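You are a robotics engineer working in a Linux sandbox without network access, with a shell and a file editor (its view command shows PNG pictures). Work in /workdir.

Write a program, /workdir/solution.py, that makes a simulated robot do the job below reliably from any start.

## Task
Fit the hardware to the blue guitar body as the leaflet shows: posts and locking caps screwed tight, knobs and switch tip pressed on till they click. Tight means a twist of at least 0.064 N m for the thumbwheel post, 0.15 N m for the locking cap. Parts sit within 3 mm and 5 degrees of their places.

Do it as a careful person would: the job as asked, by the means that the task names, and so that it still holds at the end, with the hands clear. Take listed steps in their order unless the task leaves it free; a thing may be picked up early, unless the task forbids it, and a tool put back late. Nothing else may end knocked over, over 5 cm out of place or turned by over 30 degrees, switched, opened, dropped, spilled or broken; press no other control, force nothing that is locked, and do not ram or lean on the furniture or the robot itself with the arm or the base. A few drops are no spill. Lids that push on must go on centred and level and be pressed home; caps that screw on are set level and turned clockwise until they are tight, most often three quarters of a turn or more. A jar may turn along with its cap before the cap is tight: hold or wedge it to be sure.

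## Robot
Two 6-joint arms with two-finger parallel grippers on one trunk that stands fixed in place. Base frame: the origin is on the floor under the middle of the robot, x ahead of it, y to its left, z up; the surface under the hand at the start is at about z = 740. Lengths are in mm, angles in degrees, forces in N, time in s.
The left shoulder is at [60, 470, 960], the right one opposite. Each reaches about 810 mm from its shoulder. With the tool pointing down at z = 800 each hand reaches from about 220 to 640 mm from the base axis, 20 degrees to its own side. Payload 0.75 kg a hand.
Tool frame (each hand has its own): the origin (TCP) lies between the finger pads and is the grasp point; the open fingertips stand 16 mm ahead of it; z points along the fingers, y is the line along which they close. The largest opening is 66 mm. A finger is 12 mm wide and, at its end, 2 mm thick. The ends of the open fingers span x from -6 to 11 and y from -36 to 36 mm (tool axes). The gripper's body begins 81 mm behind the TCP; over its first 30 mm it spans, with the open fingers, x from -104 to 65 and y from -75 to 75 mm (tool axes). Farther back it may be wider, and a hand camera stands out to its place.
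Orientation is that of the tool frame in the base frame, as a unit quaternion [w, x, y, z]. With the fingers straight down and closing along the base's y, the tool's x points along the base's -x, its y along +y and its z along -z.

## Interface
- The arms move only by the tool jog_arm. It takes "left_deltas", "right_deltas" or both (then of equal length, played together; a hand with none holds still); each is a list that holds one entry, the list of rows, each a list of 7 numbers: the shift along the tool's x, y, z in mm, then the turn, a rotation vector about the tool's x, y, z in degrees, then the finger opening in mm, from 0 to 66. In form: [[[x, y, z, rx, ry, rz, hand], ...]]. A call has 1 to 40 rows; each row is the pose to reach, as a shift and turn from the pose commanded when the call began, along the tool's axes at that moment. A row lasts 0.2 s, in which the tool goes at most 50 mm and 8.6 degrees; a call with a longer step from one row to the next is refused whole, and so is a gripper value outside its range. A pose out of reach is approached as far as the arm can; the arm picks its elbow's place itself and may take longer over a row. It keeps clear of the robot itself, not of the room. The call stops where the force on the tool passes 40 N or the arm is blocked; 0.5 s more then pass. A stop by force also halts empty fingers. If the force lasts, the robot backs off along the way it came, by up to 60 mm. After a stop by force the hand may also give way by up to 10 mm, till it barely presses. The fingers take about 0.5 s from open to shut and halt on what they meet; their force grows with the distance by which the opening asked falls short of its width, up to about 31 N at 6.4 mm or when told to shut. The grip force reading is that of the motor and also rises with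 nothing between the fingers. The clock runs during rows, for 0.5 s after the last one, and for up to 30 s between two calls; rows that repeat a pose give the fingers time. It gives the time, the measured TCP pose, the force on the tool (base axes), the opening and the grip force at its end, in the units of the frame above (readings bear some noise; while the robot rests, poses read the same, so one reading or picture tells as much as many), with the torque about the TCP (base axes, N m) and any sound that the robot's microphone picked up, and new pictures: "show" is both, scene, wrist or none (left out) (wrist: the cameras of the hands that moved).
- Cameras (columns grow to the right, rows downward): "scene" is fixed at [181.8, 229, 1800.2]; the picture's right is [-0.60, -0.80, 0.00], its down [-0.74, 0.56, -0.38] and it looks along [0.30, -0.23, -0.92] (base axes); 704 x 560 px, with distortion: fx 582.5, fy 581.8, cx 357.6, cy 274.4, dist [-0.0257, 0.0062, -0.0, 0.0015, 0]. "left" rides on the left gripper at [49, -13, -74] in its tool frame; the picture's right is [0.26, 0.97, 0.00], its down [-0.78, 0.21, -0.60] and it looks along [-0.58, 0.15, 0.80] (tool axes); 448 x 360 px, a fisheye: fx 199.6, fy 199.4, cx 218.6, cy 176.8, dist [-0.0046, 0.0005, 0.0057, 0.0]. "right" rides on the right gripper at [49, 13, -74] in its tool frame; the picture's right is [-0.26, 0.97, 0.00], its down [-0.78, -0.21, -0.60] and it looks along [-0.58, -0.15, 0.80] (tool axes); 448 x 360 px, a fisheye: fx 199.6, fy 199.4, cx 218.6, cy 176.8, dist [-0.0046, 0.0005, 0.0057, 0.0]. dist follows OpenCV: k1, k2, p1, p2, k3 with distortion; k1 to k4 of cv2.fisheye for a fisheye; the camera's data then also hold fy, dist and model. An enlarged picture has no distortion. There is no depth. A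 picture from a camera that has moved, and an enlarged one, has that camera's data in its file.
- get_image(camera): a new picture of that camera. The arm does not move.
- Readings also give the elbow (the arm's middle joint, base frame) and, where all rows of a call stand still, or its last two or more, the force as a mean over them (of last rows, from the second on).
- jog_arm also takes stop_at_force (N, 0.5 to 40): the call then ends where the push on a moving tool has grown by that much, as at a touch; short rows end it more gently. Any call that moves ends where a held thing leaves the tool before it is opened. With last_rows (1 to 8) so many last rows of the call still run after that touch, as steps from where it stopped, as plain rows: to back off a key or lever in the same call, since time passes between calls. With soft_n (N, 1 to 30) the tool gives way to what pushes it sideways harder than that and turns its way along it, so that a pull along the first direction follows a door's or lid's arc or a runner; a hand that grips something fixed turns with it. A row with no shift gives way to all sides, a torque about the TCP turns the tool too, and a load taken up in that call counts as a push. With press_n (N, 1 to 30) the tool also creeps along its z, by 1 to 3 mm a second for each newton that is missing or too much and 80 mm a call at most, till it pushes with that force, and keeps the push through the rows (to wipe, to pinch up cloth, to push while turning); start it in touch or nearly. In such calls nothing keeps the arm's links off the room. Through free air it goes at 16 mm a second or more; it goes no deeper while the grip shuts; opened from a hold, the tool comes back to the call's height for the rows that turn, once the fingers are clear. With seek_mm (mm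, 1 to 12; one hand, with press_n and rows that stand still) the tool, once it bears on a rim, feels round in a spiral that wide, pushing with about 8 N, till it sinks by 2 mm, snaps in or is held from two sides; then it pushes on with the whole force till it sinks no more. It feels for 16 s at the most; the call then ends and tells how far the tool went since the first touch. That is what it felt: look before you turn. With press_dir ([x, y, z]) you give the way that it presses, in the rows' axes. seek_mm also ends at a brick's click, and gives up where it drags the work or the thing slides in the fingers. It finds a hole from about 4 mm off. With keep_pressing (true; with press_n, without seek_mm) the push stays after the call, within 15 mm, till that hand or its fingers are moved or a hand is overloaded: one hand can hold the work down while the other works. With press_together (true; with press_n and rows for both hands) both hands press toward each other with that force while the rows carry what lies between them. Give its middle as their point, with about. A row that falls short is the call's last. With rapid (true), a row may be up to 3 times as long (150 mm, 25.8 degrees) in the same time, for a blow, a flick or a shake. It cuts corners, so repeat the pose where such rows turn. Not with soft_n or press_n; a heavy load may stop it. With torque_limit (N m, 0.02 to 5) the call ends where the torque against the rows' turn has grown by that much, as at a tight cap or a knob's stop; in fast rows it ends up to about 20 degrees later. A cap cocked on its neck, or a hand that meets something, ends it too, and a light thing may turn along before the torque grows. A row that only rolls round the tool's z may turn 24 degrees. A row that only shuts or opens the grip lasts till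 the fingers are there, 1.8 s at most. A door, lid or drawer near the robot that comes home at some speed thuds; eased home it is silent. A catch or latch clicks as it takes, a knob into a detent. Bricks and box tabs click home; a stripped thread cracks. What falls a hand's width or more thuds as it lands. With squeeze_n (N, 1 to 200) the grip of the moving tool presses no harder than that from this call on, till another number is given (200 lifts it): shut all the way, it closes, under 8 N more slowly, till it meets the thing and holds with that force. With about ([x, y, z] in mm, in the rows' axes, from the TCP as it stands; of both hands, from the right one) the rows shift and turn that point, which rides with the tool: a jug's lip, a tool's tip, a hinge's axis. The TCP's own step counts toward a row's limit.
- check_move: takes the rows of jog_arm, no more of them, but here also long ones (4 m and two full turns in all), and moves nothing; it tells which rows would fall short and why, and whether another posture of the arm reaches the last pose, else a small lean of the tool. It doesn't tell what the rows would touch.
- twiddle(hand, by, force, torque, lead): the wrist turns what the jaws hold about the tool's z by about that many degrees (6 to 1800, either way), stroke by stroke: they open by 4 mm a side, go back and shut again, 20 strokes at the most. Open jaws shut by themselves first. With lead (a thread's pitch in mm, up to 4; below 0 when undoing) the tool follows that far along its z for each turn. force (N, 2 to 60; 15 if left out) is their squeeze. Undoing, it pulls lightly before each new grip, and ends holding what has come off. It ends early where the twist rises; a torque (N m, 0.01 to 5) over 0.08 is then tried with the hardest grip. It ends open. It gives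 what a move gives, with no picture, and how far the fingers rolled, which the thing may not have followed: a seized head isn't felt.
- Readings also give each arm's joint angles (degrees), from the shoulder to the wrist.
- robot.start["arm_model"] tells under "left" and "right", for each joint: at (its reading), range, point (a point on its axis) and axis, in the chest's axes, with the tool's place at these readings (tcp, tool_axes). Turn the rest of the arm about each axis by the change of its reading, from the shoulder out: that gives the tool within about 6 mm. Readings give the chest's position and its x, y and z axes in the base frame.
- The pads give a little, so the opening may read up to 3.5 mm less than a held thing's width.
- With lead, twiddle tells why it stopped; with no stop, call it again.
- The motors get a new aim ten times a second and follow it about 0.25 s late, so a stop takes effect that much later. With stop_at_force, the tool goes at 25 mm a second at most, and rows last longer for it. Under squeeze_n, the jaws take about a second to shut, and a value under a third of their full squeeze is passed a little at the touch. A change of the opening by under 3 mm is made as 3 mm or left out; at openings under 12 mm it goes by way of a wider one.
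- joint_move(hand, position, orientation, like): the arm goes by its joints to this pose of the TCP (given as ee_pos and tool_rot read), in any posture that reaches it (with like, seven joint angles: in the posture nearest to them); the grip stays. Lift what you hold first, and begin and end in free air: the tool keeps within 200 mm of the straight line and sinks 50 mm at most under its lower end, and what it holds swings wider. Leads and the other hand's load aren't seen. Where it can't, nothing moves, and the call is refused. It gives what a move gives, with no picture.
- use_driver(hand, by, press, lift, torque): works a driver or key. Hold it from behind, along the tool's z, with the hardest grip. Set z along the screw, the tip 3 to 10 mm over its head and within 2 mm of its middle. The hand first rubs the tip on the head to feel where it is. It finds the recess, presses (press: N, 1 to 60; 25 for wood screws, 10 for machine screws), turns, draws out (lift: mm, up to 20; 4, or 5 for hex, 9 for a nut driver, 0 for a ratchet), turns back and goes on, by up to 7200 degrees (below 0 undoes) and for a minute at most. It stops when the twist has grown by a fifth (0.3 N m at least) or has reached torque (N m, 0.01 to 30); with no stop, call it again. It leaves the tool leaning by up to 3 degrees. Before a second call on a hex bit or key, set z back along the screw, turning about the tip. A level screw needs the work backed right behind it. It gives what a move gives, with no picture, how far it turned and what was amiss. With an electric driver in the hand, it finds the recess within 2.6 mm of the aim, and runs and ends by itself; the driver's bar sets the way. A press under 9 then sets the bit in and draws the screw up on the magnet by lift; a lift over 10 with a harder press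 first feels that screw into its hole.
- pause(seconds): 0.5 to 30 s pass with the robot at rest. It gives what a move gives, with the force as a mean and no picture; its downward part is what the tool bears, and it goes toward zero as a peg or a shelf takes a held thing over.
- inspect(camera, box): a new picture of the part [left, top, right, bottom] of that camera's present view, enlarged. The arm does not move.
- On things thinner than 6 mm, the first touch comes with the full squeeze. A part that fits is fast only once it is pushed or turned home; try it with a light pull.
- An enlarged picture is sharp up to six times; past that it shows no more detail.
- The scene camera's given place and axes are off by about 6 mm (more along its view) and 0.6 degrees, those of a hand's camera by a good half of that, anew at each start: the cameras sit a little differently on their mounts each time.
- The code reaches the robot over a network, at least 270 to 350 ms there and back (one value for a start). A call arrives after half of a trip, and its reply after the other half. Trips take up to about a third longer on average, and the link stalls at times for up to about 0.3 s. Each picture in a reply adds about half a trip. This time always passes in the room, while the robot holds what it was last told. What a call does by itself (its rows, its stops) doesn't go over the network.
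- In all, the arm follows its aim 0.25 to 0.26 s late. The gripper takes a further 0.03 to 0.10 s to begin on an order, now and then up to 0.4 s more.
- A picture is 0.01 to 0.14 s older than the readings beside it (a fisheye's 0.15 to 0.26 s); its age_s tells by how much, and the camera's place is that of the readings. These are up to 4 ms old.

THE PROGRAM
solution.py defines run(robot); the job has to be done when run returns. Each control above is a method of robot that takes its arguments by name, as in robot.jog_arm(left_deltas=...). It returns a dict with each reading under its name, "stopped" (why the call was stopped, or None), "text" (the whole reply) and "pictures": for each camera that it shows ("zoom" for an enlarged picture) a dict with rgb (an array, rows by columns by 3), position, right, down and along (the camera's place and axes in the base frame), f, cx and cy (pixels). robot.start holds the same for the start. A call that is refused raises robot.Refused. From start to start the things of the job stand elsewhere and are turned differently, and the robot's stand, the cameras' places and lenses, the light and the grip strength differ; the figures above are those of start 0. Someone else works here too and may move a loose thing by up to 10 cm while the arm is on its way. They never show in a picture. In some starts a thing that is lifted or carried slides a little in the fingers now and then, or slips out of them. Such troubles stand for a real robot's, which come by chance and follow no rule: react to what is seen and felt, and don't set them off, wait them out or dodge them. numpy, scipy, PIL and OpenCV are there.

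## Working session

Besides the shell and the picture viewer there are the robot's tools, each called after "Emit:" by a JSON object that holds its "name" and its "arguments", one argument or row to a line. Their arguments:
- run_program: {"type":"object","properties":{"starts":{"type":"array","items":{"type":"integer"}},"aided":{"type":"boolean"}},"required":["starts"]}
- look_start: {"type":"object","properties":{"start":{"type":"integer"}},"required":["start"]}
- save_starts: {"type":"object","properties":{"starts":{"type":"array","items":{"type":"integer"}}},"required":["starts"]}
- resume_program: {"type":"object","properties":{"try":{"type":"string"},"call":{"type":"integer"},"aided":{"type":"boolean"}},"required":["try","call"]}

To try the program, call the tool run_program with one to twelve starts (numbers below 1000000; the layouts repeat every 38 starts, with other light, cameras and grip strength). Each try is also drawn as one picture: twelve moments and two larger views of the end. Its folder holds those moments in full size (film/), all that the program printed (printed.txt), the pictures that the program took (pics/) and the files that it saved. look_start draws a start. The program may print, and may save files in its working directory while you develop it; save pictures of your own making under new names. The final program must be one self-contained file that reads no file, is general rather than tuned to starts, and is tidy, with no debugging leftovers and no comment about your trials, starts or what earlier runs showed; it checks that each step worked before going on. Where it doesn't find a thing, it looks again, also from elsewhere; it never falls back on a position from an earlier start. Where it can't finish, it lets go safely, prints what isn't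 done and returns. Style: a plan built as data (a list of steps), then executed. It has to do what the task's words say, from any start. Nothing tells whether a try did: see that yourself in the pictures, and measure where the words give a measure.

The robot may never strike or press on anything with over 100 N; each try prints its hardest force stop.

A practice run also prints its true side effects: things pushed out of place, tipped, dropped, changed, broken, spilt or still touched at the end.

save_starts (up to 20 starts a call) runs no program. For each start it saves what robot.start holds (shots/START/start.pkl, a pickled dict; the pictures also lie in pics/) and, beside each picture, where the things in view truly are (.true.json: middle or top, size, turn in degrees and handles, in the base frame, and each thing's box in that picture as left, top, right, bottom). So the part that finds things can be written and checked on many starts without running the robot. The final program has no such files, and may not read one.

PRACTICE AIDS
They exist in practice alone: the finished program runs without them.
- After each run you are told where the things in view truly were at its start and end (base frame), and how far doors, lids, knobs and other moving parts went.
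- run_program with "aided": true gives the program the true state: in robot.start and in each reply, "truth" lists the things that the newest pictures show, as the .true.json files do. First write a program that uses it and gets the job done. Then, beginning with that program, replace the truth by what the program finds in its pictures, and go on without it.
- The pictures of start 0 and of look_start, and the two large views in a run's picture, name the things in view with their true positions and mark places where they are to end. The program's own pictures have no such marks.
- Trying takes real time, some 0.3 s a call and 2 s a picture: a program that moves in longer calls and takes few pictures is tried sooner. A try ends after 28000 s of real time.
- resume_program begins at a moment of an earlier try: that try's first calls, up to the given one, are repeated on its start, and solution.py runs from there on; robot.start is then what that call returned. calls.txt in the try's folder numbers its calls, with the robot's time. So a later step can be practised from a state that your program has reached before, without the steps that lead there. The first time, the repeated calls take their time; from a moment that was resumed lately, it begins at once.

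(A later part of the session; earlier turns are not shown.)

```bash
cd /workdir && cat s/k_work.py
```

```text
# ------------------------------------------------------------------- holding

FULL_SQUEEZE = 200
SLIDES = [np.eye(6)[axis] * amount for axis, size in ((0, 3.5), (2, 3.5), (4, 15)) for amount in (size, -size)]


class Hold:
    """A part in a hand's fingers. Its seat is its pose in the tool's frame."""

    def __init__(self, hand, kind, seat):
        self.hand, self.kind, self.seat, self.width = hand, kind, seat, hand.width

    @property
    def pose(self):
        return self.hand.tool @ self.seat

    @property
    def height(self):
        return self.pose[2, 3]

    @property
    def screen(self):
        return self.kind.screen, self.pose, 1

    def tool_for(self, place):
        return place @ inverse(self.seat)

    def view(self):
        return self.hand.zoom(ball(apply(self.pose, self.kind.middle), self.kind.radius + 8), detail=8)

    def measure(self):
        """Take the seat from a picture. The part may have slid, or be the other way up than it seemed."""
        view, kind = self.view(), self.kind
        pivot, place = view.tool @ pose(PINCH), view.tool @ self.seat
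        starts = [place] + [pivot @ moved(np.eye(4), slide) @ inverse(pivot) @ place for slide in SLIDES]
        if kind.round:
            starts.append(moved_about(place, apply(place, Z * np.mean(kind.grips[0][3:5])), np.r_[0, 0, 0, 180 * place[:3, 1]]))
        same, *others = [fit([view], kind.shape, start, spread_about(pivot, start, [1.5, 0.2, 1, 2, 4, 2]),
                             2.5 * scale_at(view, place[:3, 3])) for start in starts]
        other = max(others, key=lambda found: found.score)
        self.seat = inverse(view.tool) @ (other if other.score > same.score + 0.07 else same).pose

    def measure_on(self, level):
        """Take the seat from a picture while the underside rests on a level, which settles the part's distance."""
        view = self.view()
        place = slid(self.pose, view, level - self.height)
        found = fit([view], self.kind.shape, place, [1, 1, 0.1, 1.5, 1.5, 1.5], 1.5 * scale_at(view, place[:3, 3]))
        self.seat = inverse(view.tool) @ found.pose

    def facing(self, place, obstacles):
        """Of the poses in which the part lies as in this one, the easiest for the hand; None if there is none."""
        grasp = Grasps(inverse(self.seat)[None], np.array([self.width + 1]), np.zeros(1))
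        station = Station(self.kind, place, [self.hand], grasp, watched=True, slack=15).check(obstacles)
        return station.best_place() if np.isfinite(station.costs.min()) else None

    def land(self, place, height, overshoot, within):
        """Bring the part down on a place from a height, by the shoulder alone."""
        hand, point, level = self.hand, self.seat[:3, 3], place[2, 3]
        hand.settle(self.tool_for(pose(-height * hand.dip(point)) @ place), point, within)
        hand.sink(self.height - level + overshoot, point)
        if self.height > level + 0.5:
            hand.sink(self.height - level + overshoot + 1, point)

    def lower(self, level):
        """Lower the part to a level, or until something stops it."""
        hand, before = self.hand, np.inf
        while level + 0.5 < self.height < before - 1:
            before = self.height
            hand.move(*hand.line_to(raised(hand.tool, -min(before - level + 2, 7))), speed=0.3, free=False)

    def let_go(self, rise):
        hand, tool = self.hand, self.hand.tool
        hand.hold = None
        hand.move(*hand.line_to(lifted(tool, rise)), speed=0.6, grip=self.width + 1 + 2 * GAP)


def lifted(tool, rise):
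    """A tool pose drawn up so that the open fingers slide past what is between them."""
    return pose(unit(Z - tool[2, 1] * tool[:3, 1]) * rise) @ tool


# ------------------------------------------------------------------- fitting

ATTEMPTS, HOPS = 14, 20
ASIDE = unit((-0.89, 0, -0.45))        # across the camera's line of sight to the fingertips, in the tool's frame


class Fitter(Lookout):
    """Takes parts from the bench to their places."""

    def carry_out(self, step):
        """Fit a part, with as many set-downs and new tries as that takes."""
        part, failures = None, 0
        for _ in range(ATTEMPTS):
            part = part or self.choose(step, failures)
            self.spot = middle_of(part)
            try:
                if (part := self.advance(part, step)) is None:
                    return
            except Trouble as trouble:
                print(f'{step.name}: {trouble}; looking again')
                self.empty_hands()
                self.hunt(step.kind, [self.spot] * 2)
                part, failures = None, failures + 1
        raise Trouble(f'{ATTEMPTS} attempts were not enough')

    def empty_hands(self):
        """Put down whatever is still held, right where it is."""
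        for hold in [hand.hold for hand in self.hands if hand.hold]:
            hold.lower(TABLE - 30)
            hold.let_go(28)

    def choose(self, step, failures):
        """The nearest loose part for a step, or after failures each of the others in turn."""
        if not self.bench.of_kind(step.kind):
            self.hunt(step.kind, (SURVEY_POINTS + BODY_POINTS) * 2)
        parts = sorted(self.bench.of_kind(step.kind), key=lambda part: norm(middle_of(part)[:2] - step.at))
        if not parts:
            raise Trouble(f'no {step.kind.name} is to be seen')
        return parts[failures % len(parts)]

    def advance(self, part, step):
        """Take a part one leg of its way. Gives it as it lies afterwards, or None once it is fitted."""
        kind = part.kind
        try:
            transfer = plan(part, step.place(step.seat), self.hands, self.bench.obstacles(part))
        except Trouble:
            self.bench.forget(part)
            raise
        hand, tool = transfer.hand, transfer.source @ transfer.grasp
        self.travel(hand, lifted(tool, 28), opening=max(transfer.opening, 36))
        found, view = self.look_again(hand, part)
        place = nearest_alike(kind, found.pose, part.pose)
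        if angle_between(place[:3, 2], part.pose[:3, 2]) > 8 or norm(change_to(place, part.pose)[3:]) > 10:
            return found
        expected = pose(part.pose[:3, 3], place[:3, :3]) if norm(middle_of(found) - middle_of(part)) < 5 else place
        tool = fit([view], kind.shape, place, [1.2, 1.2, 0.7, 0.5, 0.5, 3], 5, expected).pose @ inverse(part.pose) @ tool
        self.bench.forget(found)
        try:
            hold = self.pick(kind, transfer, tool)
            if not transfer.final:
                return self.set_down(hold, transfer.target @ transfer.grasp)
            return None if self.put_on(hold, step) else self.set_down(hold, tool)
        except Trouble as trouble:
            self.spot = apply(hand.tool, PINCH)
            if not hand.hold:
                raise
            print(f'{step.name}: {trouble}; putting it back')
            return self.set_down(hand.hold, tool)

    def pick(self, kind, transfer, tool):
        """Take up a part from a tool pose."""
        hand = transfer.hand
        hand.move(*hand.line_to(lifted(tool, 14)), opening=transfer.opening)
        hand.move(*hand.line_to(tool), speed=0.4)
        hand.settle(tool)
        hand.grip(0, squeeze_n=FULL_SQUEEZE)
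        seat = pose((apply(inverse(hand.tool), apply(tool, PINCH)) - PINCH) * [1, 0, 1]) @ inverse(transfer.grasp)
        hand.hold = hold = Hold(hand, kind, seat)
        if abs(hand.width - transfer.width + 1) > 4:
            hold.let_go(25)
            raise Trouble('the fingers did not get hold of it')
        hand.move(*hand.line_to(raised(hand.tool, 25)), speed=0.6)
        hold.measure()
        return hold

    def set_down(self, hold, tool):
        """Put a held part down from about this tool pose. Gives it as it lies then."""
        hand, kind = hold.hand, hold.kind
        tool = raised(tool, rise_to_rest(kind, tool @ hold.seat))
        self.travel(hand, raised(tool, 14))
        hand.move(*hand.line_to(raised(tool, 2)), speed=0.4)
        hand.sink(hand.tool[2, 3] - tool[2, 3] + 2.5, hold.seat[:3, 3])
        place = hold.pose
        hold.let_go(28)
        self.spot = place[:3, 3]
        return self.look_again(hand, Found(kind, place, 1, True))[0]

    def sight_body(self, hand, step, screens=()):
        """How the body is shifted as the hand's camera sees it, which makes up for the arm's errors."""
        view = hand.zoom(ball(step.place(0)[:3, 3], 75), [*screens, *self.bench.screens()])
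        return fit([view], LANDMARKS, np.eye(4), spread_about(pose(view.eye), np.eye(4), [1, 1, 1, 0.2, 0.2, 0.2]), 7).pose

    def sight_mate(self, hand, step, shift, screens):
        """The shift, as the thing that a step's part goes on bears it out."""
        shape, nominal, single = step.mate
        view = hand.zoom(apply(nominal, shape.points * 1.3), [*screens, *self.bench.screens(single)], detail=6)
        found = fit([view], shape, shift @ nominal, [0.5, 0.5, 0.15, 0.1, 0.1, 0.5], 1.2 * scale_at(view, nominal[:3, 3]))
        return found.pose @ inverse(nominal) if found.seen > 12 else shift

    def put_on(self, hold, step):
        """Take a held part to its place and fasten it. Tells whether the grasp allows that."""
        hand = hold.hand
        for _ in range(2):
            place = hold.facing(step.place(step.seat), self.bench.obstacles())
            if place is None:
                return False
            mouth, before = raised(place, step.mouth - step.seat), hold.seat
            hover = self.hover(step, hold.tool_for(mouth))
            self.travel(hand, hover)
            hold.measure()
            if norm(change_to(hold.seat, before)[3:]) < 8:
                break
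        else:
            return False
        shift = self.sight_mate(hand, step, self.sight_body(hand, step, [hold.screen]), [hold.screen])
        hand.clicked = False
        self.insert(hold, step, mouth, shift)
        step.fasten(self, hold, step, hover, shift)
        self.bench.fitted.append(Found(step.kind, step.place(step.home), 1, True))
        return True

    def hover(self, step, tool):
        """A pose above and beside a tool pose at the mouth, from which the camera sees past the part."""
        aside, height = tool[:3, :3] @ ASIDE, max(14, 30 - step.mouth)
        return pose(Z * height + aside * [1, 1, 0] * max(min(step.kind.radius, 26) + 4 - height * aside[2], 0)) @ tool

    def insert(self, hold, step, mouth, shift):
        """Lower a part onto its mate. Each landing on the rim rules out a patch of where the opening may be.

        A small part first touches the rim on purpose, which tells how far it is from the camera.
        """
        hand, level = hold.hand, (shift @ mouth)[2, 3]
        offsets = np.mgrid[-2:2:41j, -2:2:41j, 0:1].reshape(3, -1).T
        odds = np.exp(-0.5 * (norm(offsets, axis=1) / 0.45) ** 2)
        first = hold.tool_for(shift @ mouth @ pose(Y * step.rim))
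        hand.move(*hand.line_to(raised(first, 14))[:-1], hand.within_reach(raised(first, 4)), speed=0.4)
        if step.rim:
            hold.land(shift @ mouth @ pose(Y * step.rim), 4, 6.5, (0.6, 1.5, 3))
            if hold.height < level - 4.5:
                raise Trouble('it misses the rim')
            hold.measure_on(level)
            shift = self.sight_mate(hand, step, shift, [hold.screen])
        for _ in range(HOPS):
            best = offsets[cv2.GaussianBlur(odds.reshape(41, 41), (0, 0), 10 * step.play).argmax()]
            hold.land(pose(best) @ shift @ mouth, 2.5, 4.5, (step.play, 1.2, min(60 * step.play / step.kind.radius, 1.5)))
            if hold.height < level - 0.6:
                hold.lower(level - step.mouth + step.seat)
                if hold.height < level - 0.6 * (step.mouth - step.seat) and norm((hold.pose - shift @ mouth)[:2, 3]) < 3.5:
                    return
            hold.measure_on(level if hold.height > level - (0.3 if step.rim else 2) else hold.height)
            shift = self.sight_mate(hand, step, shift, [hold.screen])
            tried = (hold.pose - shift @ mouth)[:3, 3] * [1, 1, 0]
            odds *= 1 - 0.85 * ramp(abs(offsets - tried).max(axis=1), step.play + 0.2, step.play - 0.1)
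            if hold.height < level - 1:
                hand.move(*hand.line_to(raised(hand.tool, level - hold.height + 2)), speed=0.3, free=False)
        hand.move(*hand.line_to(raised(hand.tool, 15)), speed=0.5)
        raise Trouble('it does not go in')

    def examine(self, hand, step, hover):
        """See from the hover pose how a part sits on its place."""
        self.travel(hand, hover, opening=max(hand.opening, 45))
        shift, shape = self.sight_body(hand, step), step.kind.shape
        view = hand.zoom(ball(apply(step.place(step.seat), step.kind.middle), step.kind.radius + 12),
                         [(BODY_BLOCK, shift, 0), *self.bench.screens()])
        starts = [shift @ step.place(level) for level in np.linspace(step.home, step.mouth, int(step.mouth - step.home) // 3 + 2)]
        found = max((fit([view], shape, start, [0.4, 0.4, 1.5, 1.5, 1.5, 1], 2 * scale_at(view, start[:3, 3]))
                     for start in starts), key=lambda found: found.score)
        return found._replace(pose=inverse(shift) @ found.pose), shift

    def lay(self, hold, step, hover, shift):
        hold.let_go(14)
        self.examine(hold.hand, step, hover)

    def press(self, hold, step, hover, shift):
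        """Press a part on with the shut fingertips until it clicks."""
        hold.let_go(14)
        top = 2 * step.kind.middle
        hand, tool = best_press(apply(step.place(step.seat), top), self.hands, self.bench.obstacles(), self.idle())
        tip = apply(inverse(tool), apply(step.place(step.seat), top))
        hand.clicked = hold.hand.clicked
        for _ in range(3):
            found, shift = self.examine(hand, step, raised(tool, 14))
            if hand.clicked:
                return
            touch = pose(apply(shift @ found.pose, top) - apply(tool, tip)) @ tool
            hand.move(*hand.line_to(pose(-3 * hand.dip(tip)) @ touch), speed=0.4, grip=0, squeeze_n=FULL_SQUEEZE)
            hand.settle(pose(-3 * hand.dip(tip)) @ touch, tip, (0.6, 1.5, 5))
            hand.sink(8, tip)
            self.bear_down(hand, tip)
            hand.move(*hand.line_to(raised(hand.tool, 14)), speed=0.6)

    def bear_down(self, hand, tip):
        """Push down harder and harder, until there is a click or the fingers slide."""
        joints, start, force = hand.joints, apply(hand.tool, tip), 4
        for harder in (13, 18, 23, 28, 32):
            pushed = hand.push([*np.linspace(force, harder, 4), harder, harder], tip, joints)
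            force = harder
            if hand.clicked or not pushed or norm(apply(hand.tool, tip) - start) > 5:
                break
        if pushed:
            hand.push(np.linspace(force, 0, 4), tip, joints)

    def screw(self, hold, step, hover, shift):
        """Turn a part down in strokes, until the fingers slip on it."""
        hand, opening = hold.hand, hold.width + 1 + 2 * GAP
        hold.let_go(14)
        self.examine(hand, step, hover)
        _, tools = best_stroke(step.kind, shift @ step.place(step.home), [hand], self.bench.obstacles())
        self.travel(hand, raised(tools[0], 14), opening=opening)
        hand.move(*hand.line_to(tools[0]), speed=0.4)
        for _ in range(int(TWIST[1] / (5 * len(tools) - 5)) + 1):
            hand.settle(tools[0], within=(1.3, 1.2, 4))
            hand.move(*map(hand.model.joints, tools[1:]), free=False, grip=0, squeeze_n=TWIST[0])
            hand.move(*[hand.within_reach(raised(tool, 3)) for tool in tools[-2:0:-1]], hand.model.joints(tools[0]), grip=opening)
        hand.move(*hand.line_to(raised(hand.tool, 14)), speed=0.6)
        self.examine(hand, step, hover)


# ------------------------------------------------------------------- the plan

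TWIST = [12, 2000]


class Step(namedtuple('Step', 'kind at mouth seat home play rim mate fasten')):
    """A part and its place.

    mouth, seat, home: the heights of its underside where it meets its mate, comes to rest, and is fastened.
    play: how far off it may be and still go in. rim: how far off it lands squarely on the rim.
    mate: what it goes on.
    """

    @property
    def name(self):
        return f'{self.kind.name} at ({self.at[0]:g}, {self.at[1]:g})'

    def place(self, level):
        return pose((*self.at, level))


def on(shape, at, level=0, pair=False):
    """A mate: its shape, its pose, and the shape of which it may be a pair."""
    return joined((shape, 0, [(43, 0), (-43, 0)])) if pair else shape, pose((*at, level)), shape


PLAN = [
    Step(BLACK_PICKUP, CAVITIES[0], 0, -16, -16, 0.4, 0, on(CAVITY, CAVITIES[0]), Fitter.lay),
    Step(CREAM_PICKUP, CAVITIES[1], 0, -16, -16, 0.4, 0, on(CAVITY, CAVITIES[1]), Fitter.lay),
    Step(RING, CAVITIES[0], 10, 0, 0, 0.4, 0, on(BLACK_PICKUP.shape, CAVITIES[0], -16), Fitter.lay),
    Step(RING, CAVITIES[1], 10, 0, 0, 0.4, 0, on(CREAM_PICKUP.shape, CAVITIES[1], -16), Fitter.lay),
    *[Step(POST, at, 0.15, -6.2, -9.7, 0.5, 5, on(BUSHING, at), Fitter.screw) for at in BUSHINGS],
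    Step(BRIDGE, (0, 44), 17.3, 6.2, 6.2, 0.5, 0, on(POST.shape, (0, 44), -9.7, pair=True), Fitter.lay),
    *[Step(SADDLE, (x, 44), 18, 14, 14, 0.3, 5.5, on(BRIDGE.shape, (0, 44), 6.2), Fitter.lay) for x in POCKETS[::-1]],
    Step(TAILPIECE, (0, 92), 22.6, 2, 2, 0.4, 0, on(STUD, (0, 92), pair=True), Fitter.lay),
    *[Step(CAP, at, 22.6, 19.3, 14.8, 0.5, 6.5, on(STUD, at), Fitter.screw) for at in STUDS],
    *[Step(KNOB, at, 15.4, 4.7, 2.3, 0.6, 0, on(POT, at), Fitter.press) for at in POTS],
    Step(TIP, SWITCH, 15, 11.4, 8, 0.6, 2.4, on(LEVER, SWITCH), Fitter.press),
]


def run(robot):
    fitter, remaining = Fitter(robot), list(PLAN)
    try:
        fitter.prepare()
        while remaining:
            fitter.carry_out(remaining[0])
            remaining.pop(0)
    except Trouble as trouble:
        print(f'Stopped: {trouble}. Not done: ' + ', '.join(step.name for step in remaining))
    for hand in list(fitter.out):
        fitter.park(hand)
```

```bash
cd /workdir && cat exp/rec.py exp/x3.py
```

```text
import pickle, time, os, sys, traceback
np.set_printoptions(precision=2, suppress=True, linewidth=200)
class Rec:
    n = 0; t = 0.0; truth = None
    def __init__(s, robot, first=0):
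        s.robot = robot; s.start = robot.start; s.Refused = robot.Refused; Rec.n = first
        s.f = open('log.pkl', 'wb') if type(robot).__name__ != 'Replay' else None
        s.keep('start', {}, robot.start)
    def keep(s, name, k, r):
        Rec.t = r.get('time', Rec.t); Rec.truth = r.get('truth', Rec.truth)
        if s.f:
            r = dict(r); r['pictures'] = {c: {**p, 'rgb': None} for c, p in r.get('pictures', {}).items()}
            pickle.dump((Rec.n, name, k, r), s.f); s.f.flush()
    def __getattr__(s, name):
        def call(**k):
            r = getattr(s.robot, name)(**k); Rec.n += 1; s.keep(name, k, r)
            if r.get('stopped'): say('STOPPED', r['stopped'])
            for line in r.get('text', '').splitlines():
                if 'sound' in line or 'heard' in line or 'click' in line: say('SOUND', line)
            return r
        return call
def say(*a):
    with open('dev.txt', 'a') as f: print('[%d %.0f]' % (Rec.n, Rec.t), *a, file=f)
def which(robot):
    for s in range(20):
        st = pickle.load(open(f'/workdir/shots/{s}/start.pkl', 'rb'))
        if np.allclose(st['pictures']['scene']['position'], robot.start['pictures']['scene']['position'], atol=.5): return s
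class _P(pickle.Pickler):
    def persistent_id(s, o):
        if isinstance(o, Rec): return 'robot'
        if isinstance(o, (type, Kind, Shape)):
            for k, v in globals().items():
                if v is o: return k
def checkpoint(fitter, tag):
    with open(f'state_{Rec.n}_{tag}.pkl', 'wb') as f: _P(f).dump(fitter)
def restore(path, robot):
    class U(pickle.Unpickler):
        def persistent_load(s, k): return robot if k == 'robot' else globals()[k]
    return U(open(path, 'rb')).load()
def brief(p): return '%s %s t%.0f h%.0f sc%.2f' % (p.kind.name, middle_of(p).round(1), angle_between(p.pose[:3, 2], Z), bearing(p.pose[:3, 0 if abs(p.pose[2, 2]) > .9 else 2]), p.score)
def wrap(owner, name, after=None, before=None):
    space = owner if isinstance(owner, dict) else None
    f = space[name] if space else getattr(owner, name)
    def g(*a, **k):
        b = before(*a, **k) if before else None
        r = f(*a, **k)
        if after: after(r, b, *a, **k)
        return r
    space.__setitem__(name, g) if space else setattr(owner, name, g)
G = globals(); LAST = {'fits': []}
wrap(G, 'fit', lambda r, b, *a, **k: (LAST.update(fit=r, views=a[0]), LAST['fits'].append(r), LAST['fits'].__delitem__(slice(0, -12))))
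wrap(G, 'find_parts', lambda r, b, *a, **k: [say('  found', brief(p)) for p in r])
wrap(G, 'find_leaflet', lambda r, b, *a: say('leaflet', r[0][:2, 3], bearing(r[0][:, 0]).round(), round(r[1], 2)))
def lean(T): return '%.0f' % (angle_between(T[:3, 2], -Z) * np.sign(T[2, 0] * -1 + 1e-9))
wrap(G, 'plan', lambda r, b, p, *a: say('plan', brief(p), r.hand.side, 'final' if r.final else 'via %s' % brief(p._replace(pose=r.target)), 'lean', lean(r.source @ r.grasp), lean(r.target @ r.grasp), 'tips', apply(r.grasp, PINCH), 'open', r.opening))
wrap(G, 'best_stroke', lambda r, b, *a: say('stroke', r[0].side, 5 * len(r[1]) - 5, 'lean', lean(r[1][0]), 'tips', apply(r[1][0], PINCH)))
wrap(Lookout, 'calibrate', lambda r, b, s, h: say('calibrated', h.side, len(r), h.model.errors, 'tint %.2f' % h.tint))
wrap(Lookout, 'look_again', lambda r, b, s, h, p: say('  again', brief(r[0]), middle_of(r[0]) - middle_of(p)))
for _n in ('measure', 'measure_on'):
    wrap(Hold, _n, lambda r, b, s, *a, n=_n: say(' ', n, *np.round(a, 1), change_to(s.seat, b), 'sc %.2f' % max(f.score for f in LAST['fits']), 'y %.2f' % apply(s.seat, s.kind.middle)[1], 'w', s.hand.width), lambda s, *a: (LAST.update(fits=[]), s.seat)[1])
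wrap(Fitter, 'sight_body', lambda r, b, s, h, st, *a: say('  body', change_to(r @ st.place(0), st.place(0)), 'sc %.2f seen %.0f' % (LAST['fit'].score, LAST['fit'].seen)))
wrap(Fitter, 'sight_mate', lambda r, b, s, h, st, sh, *a: say('  mate', change_to(r @ st.place(0), sh @ st.place(0)), 'sc %.2f seen %.0f' % (LAST['fit'].score, LAST['fit'].seen)))
wrap(Fitter, 'examine', lambda r, b, s, h, st, *a: say('  examine', st.name, change_to(r[0].pose, st.place(0)), 'sc %.2f seen %.0f' % (r[0].score, r[0].seen), 'TRUE', near(st.kind.name)))
wrap(Hand, 'settle', lambda r, b, h, T, point=PINCH, *a, **k: say('  settle', b[0], '->', apply(h.tool, point) - apply(T, point), change_to(h.tool, T)[3:], Rec.n - b[1], 'calls'), lambda h, T, point=PINCH, *a, **k: (apply(h.tool, point) - apply(T, point), Rec.n))
wrap(Hand, 'sink', lambda r, b, h, d, p: say('  sink %.1f' % d, b, '->', apply(h.tool, p), 'F', h.reply[h.side + '_ft_force']), lambda h, d, p: apply(h.tool, p))
wrap(Fitter, 'insert', lambda r, b, s, hold, st, mouth, sh: say('  inserted', change_to(hold.pose, sh @ mouth), 'z %.1f' % hold.height))
wrap(Hand, 'push', lambda r, b, h, F, p, q: say('  push', F[-1], h.joints - q, apply(h.tool, p), 'F', h.reply.get(h.side + '_mean force'), h.clicked))
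wrap(Hold, 'lower', lambda r, b, s, level: say('  lowered %.1f' % level, s.pose[:3, 3], 'F', s.hand.reply[s.hand.side + '_ft_force']))
wrap(Lookout, 'hunt', lambda r, b, s, k, p: say('  hunted', k.name, len(s.bench.of_kind(k))))
wrap(G, 'best_press', lambda r, b, *a: say('press', r[0].side, 'lean', lean(r[1])))
def near(name): return [t[1:] for t in truths(name) if abs(t[1][1] + 50) < 190 and t[1][2] > 775]
_print = print
def print(*a, **k): _print(*a, **k); k or say('PRINT', *a)
def truths(name=None):
    return [(t['name'], t['centre'], t.get('tilt'), t.get('yaw')) for t in (Rec.truth or []) if name is None or name in t['name']]
def _name(o): return next((k for k, v in G.items() if v is o), None)
def _fit(r, b, views, shape, start, *a, **k):
    who = sys._getframe(2).f_code.co_name
    who = who if who != 'g' else sys._getframe(3).f_code.co_name
    if who not in ('refine', 'calibrate') and not hasattr(G.get('ROBOT'), 'replay_only'):
        name = next((_name(k) + '.shape' for k in KINDS if k.shape is shape), None) or _name(shape) or next(('PLAN[%d].mate[0]' % i for i, s in enumerate(PLAN) if s.mate[0] is shape), '?')
        with open('fits.pkl', 'ab') as f: pickle.dump((Rec.n, who, name, start, a, tuple(r)), f)
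wrap(G, 'fit', _fit)
def _view(v, b, h, picture, screens):
    with open('seen.pkl', 'ab') as f:
        pickle.dump((Rec.n, h.side, v.camera, v.tool, v.tint, h.width, h.opening, [(next((_name(k) + '.screen' for k in KINDS if k.screen is sh), None) or _name(sh), T, m) for sh, T, m in screens], len(v.rgb)), f)
wrap(Hand, 'view_of', _view)
SAD, POSTS, CAPS = [19, 4, 5, 6, 7, 8, 9, 10], [19, 4], [13, 14]
JOBS = {0: SAD[1:], 1: SAD, 16: SAD[1:], 10: SAD, 8: SAD[1:], 6: POSTS, 4: POSTS, 5: CAPS + [19], 18: CAPS + [19], 12: CAPS + [19], 7: [19, 16, 17, 18, 4], 2: [19, 16, 17, 18, 13, 14]}
LIMIT = 680
def scan(r, b, self, hold, step, mouth, shift):
    if step.kind not in (SADDLE, TIP) or LAST.get('scanned', []).count(step.kind) >= 1: return
    LAST['scanned'] = LAST.get('scanned', []) + [step.kind]; hand = hold.hand; level = (shift @ mouth)[2, 3]; seat = hold.height
    hold.measure_on(hold.height); centre = raised(hold.pose, level - hold.height); centre[:3, :3] = (shift @ mouth)[:3, :3]
    shift = self.sight_mate(hand, step, shift, [hold.screen]); say('SCAN centre', (centre - shift @ mouth)[:3, 3], 'depth', seat - level)
    for off in ([(0, 1), (0, -1.7), (0, 2.4), (0, -3.1), (1.5, 0), (-2.2, 0)] if step.kind is TIP else [(0, .6), (0, -1.1), (0, 1.6), (0, -2.2), (.6, 0), (-1.1, 0), (1.6, 0)]):
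        hand.move(*hand.line_to(raised(hand.tool, level - hold.height + 3)), speed=0.3, free=False)
        place = centre @ pose((*off, 0)); point = hold.seat[:3, 3]
        hand.settle(hold.tool_for(pose(-2.5 * hand.dip(point)) @ place), point, (0.3, 1.2, 1.5))
        aimed = hold.pose[:3, 3] + hand.dip(point) * (hold.height - level)
        hand.sink(hold.height - level + 4.5, point); first = hold.pose
        hand.sink(6, point); before = hold.seat; hold.measure_on(hold.height)
        say('SCAN', off, 'aimed', apply(inverse(centre), aimed), 'first', apply(inverse(centre), first[:3, 3]), 'then', apply(inverse(centre), hold.pose[:3, 3]), 'turn', change_to(hold.seat, before)[3:])
    hand.move(*hand.line_to(raised(hand.tool, level - hold.height + 3)), speed=0.3, free=False)
    _insert(self, hold, step._replace(rim=0), mouth, shift)
_insert = Fitter.insert
wrap(Fitter, 'insert', scan)
def screw(self, hold, step, hover, shift):
    hand, opening = hold.hand, hold.width + 1 + 2 * GAP
    hold.let_go(14)
    if LAST['skip']: return
    self.examine(hand, step, hover)
    _, tools = best_stroke(step.kind, shift @ step.place(step.home), [hand], self.bench.obstacles())
    self.travel(hand, raised(tools[0], 14), opening=opening)
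    hand.move(*hand.line_to(tools[0]), speed=0.4)
    def stroke(tools, limit, squeeze, speed=1):
        hand.settle(tools[0], within=(1.3, 1.2, 4)); b = hand.tool
        ok = hand.move(*map(hand.model.joints, tools[1:]), speed=speed, free=False, grip=0, squeeze_n=squeeze, torque_limit=limit)
        a = abs(turn_of(hand.tool @ inverse(b))[2]); r = hand.reply
        if total > 1300: hand.zoom(ball(apply(hand.tool, PINCH), 22))
        say('TURN %.0f +%.0f lim %.2f sq %d' % (total, a, limit, squeeze), 'ok' if ok else 'STOP', 'T', r[hand.side + '_ft_torque'], 'w', hand.width, r[hand.side + '_finger_force'], near(LAST['name']) if total > 1300 else '')
        hand.move(*[hand.within_reach(raised(tool, 3)) for tool in tools[min(int(a / 5), len(tools) - 2):0:-1]], hand.model.joints(tools[0]), grip=opening)
        return a
    total, post = 0, step.kind is POST
    for limit in [0.03, 0.05, 0.08, 0.11] + [0.15, 0.11, 0.08, 0.15, 0.2] * 10:
        total += stroke(tools, limit, 10 if post else 200)
        if total > 1560: break
    for limit, squeeze in [(0.05, 10), (0.08, 10), (0.11, 10), (0.08, 16), (0.12, 16), (0.16, 16)] * post + [(l, 200) for l in (0.12, 0.16, 0.2, 0.24, 0.28, 0.34, 0.42, 0.55)]:
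        stroke(tools[:9], limit, squeeze, 0.6)
    hand.move(*hand.line_to(raised(hand.tool, 14)), speed=0.6)
    self.examine(hand, step, hover)
PLAN = [s._replace(fasten=screw) if s.fasten is Fitter.screw else s for s in PLAN]
def run(robot):
    s = which(robot); robot = Rec(robot); t0 = time.process_time(); n = 0; LAST['skip'] = 6 in JOBS[s]
    if LAST['skip']:
        for k in range(4, 13):
            p = PLAN[k]; PLAN[k] = p._replace(home=p.home + 3.3) if k < 6 else p._replace(mouth=p.mouth + 3.3, seat=p.seat + 3.3, home=p.home + 3.3, mate=(p.mate[0], raised(p.mate[1], 3.3), p.mate[2]))
    try:
        fitter = Fitter(robot); fitter.prepare(); say('cpu', time.process_time() - t0, sorted(p.kind.name[:3] for p in fitter.bench.loose), len(fitter.bench.loose))
        for k in JOBS[s]:
            if Rec.t > LIMIT - (250 if k in (4, 13, 14) else 60): break
            step = PLAN[k]; say('STEP', step.name); LAST.update(name=step.kind.name, radius=step.kind.radius, turned=0)
            if k in (4, 6, 7, 14, 19): checkpoint(fitter, k)
            try: fitter.carry_out(step)
            except Trouble as e: say('FAILED', e)
    except Exception: say(traceback.format_exc()); _print(traceback.format_exc()[-100:])
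    say('cpu', time.process_time() - t0)
ATTEMPTS = 4
_choose = Fitter.advance
def advance(self, *a):
    if Rec.t > LIMIT: raise RuntimeError('late')
    return _choose(self, *a)
Fitter.advance = advance
```

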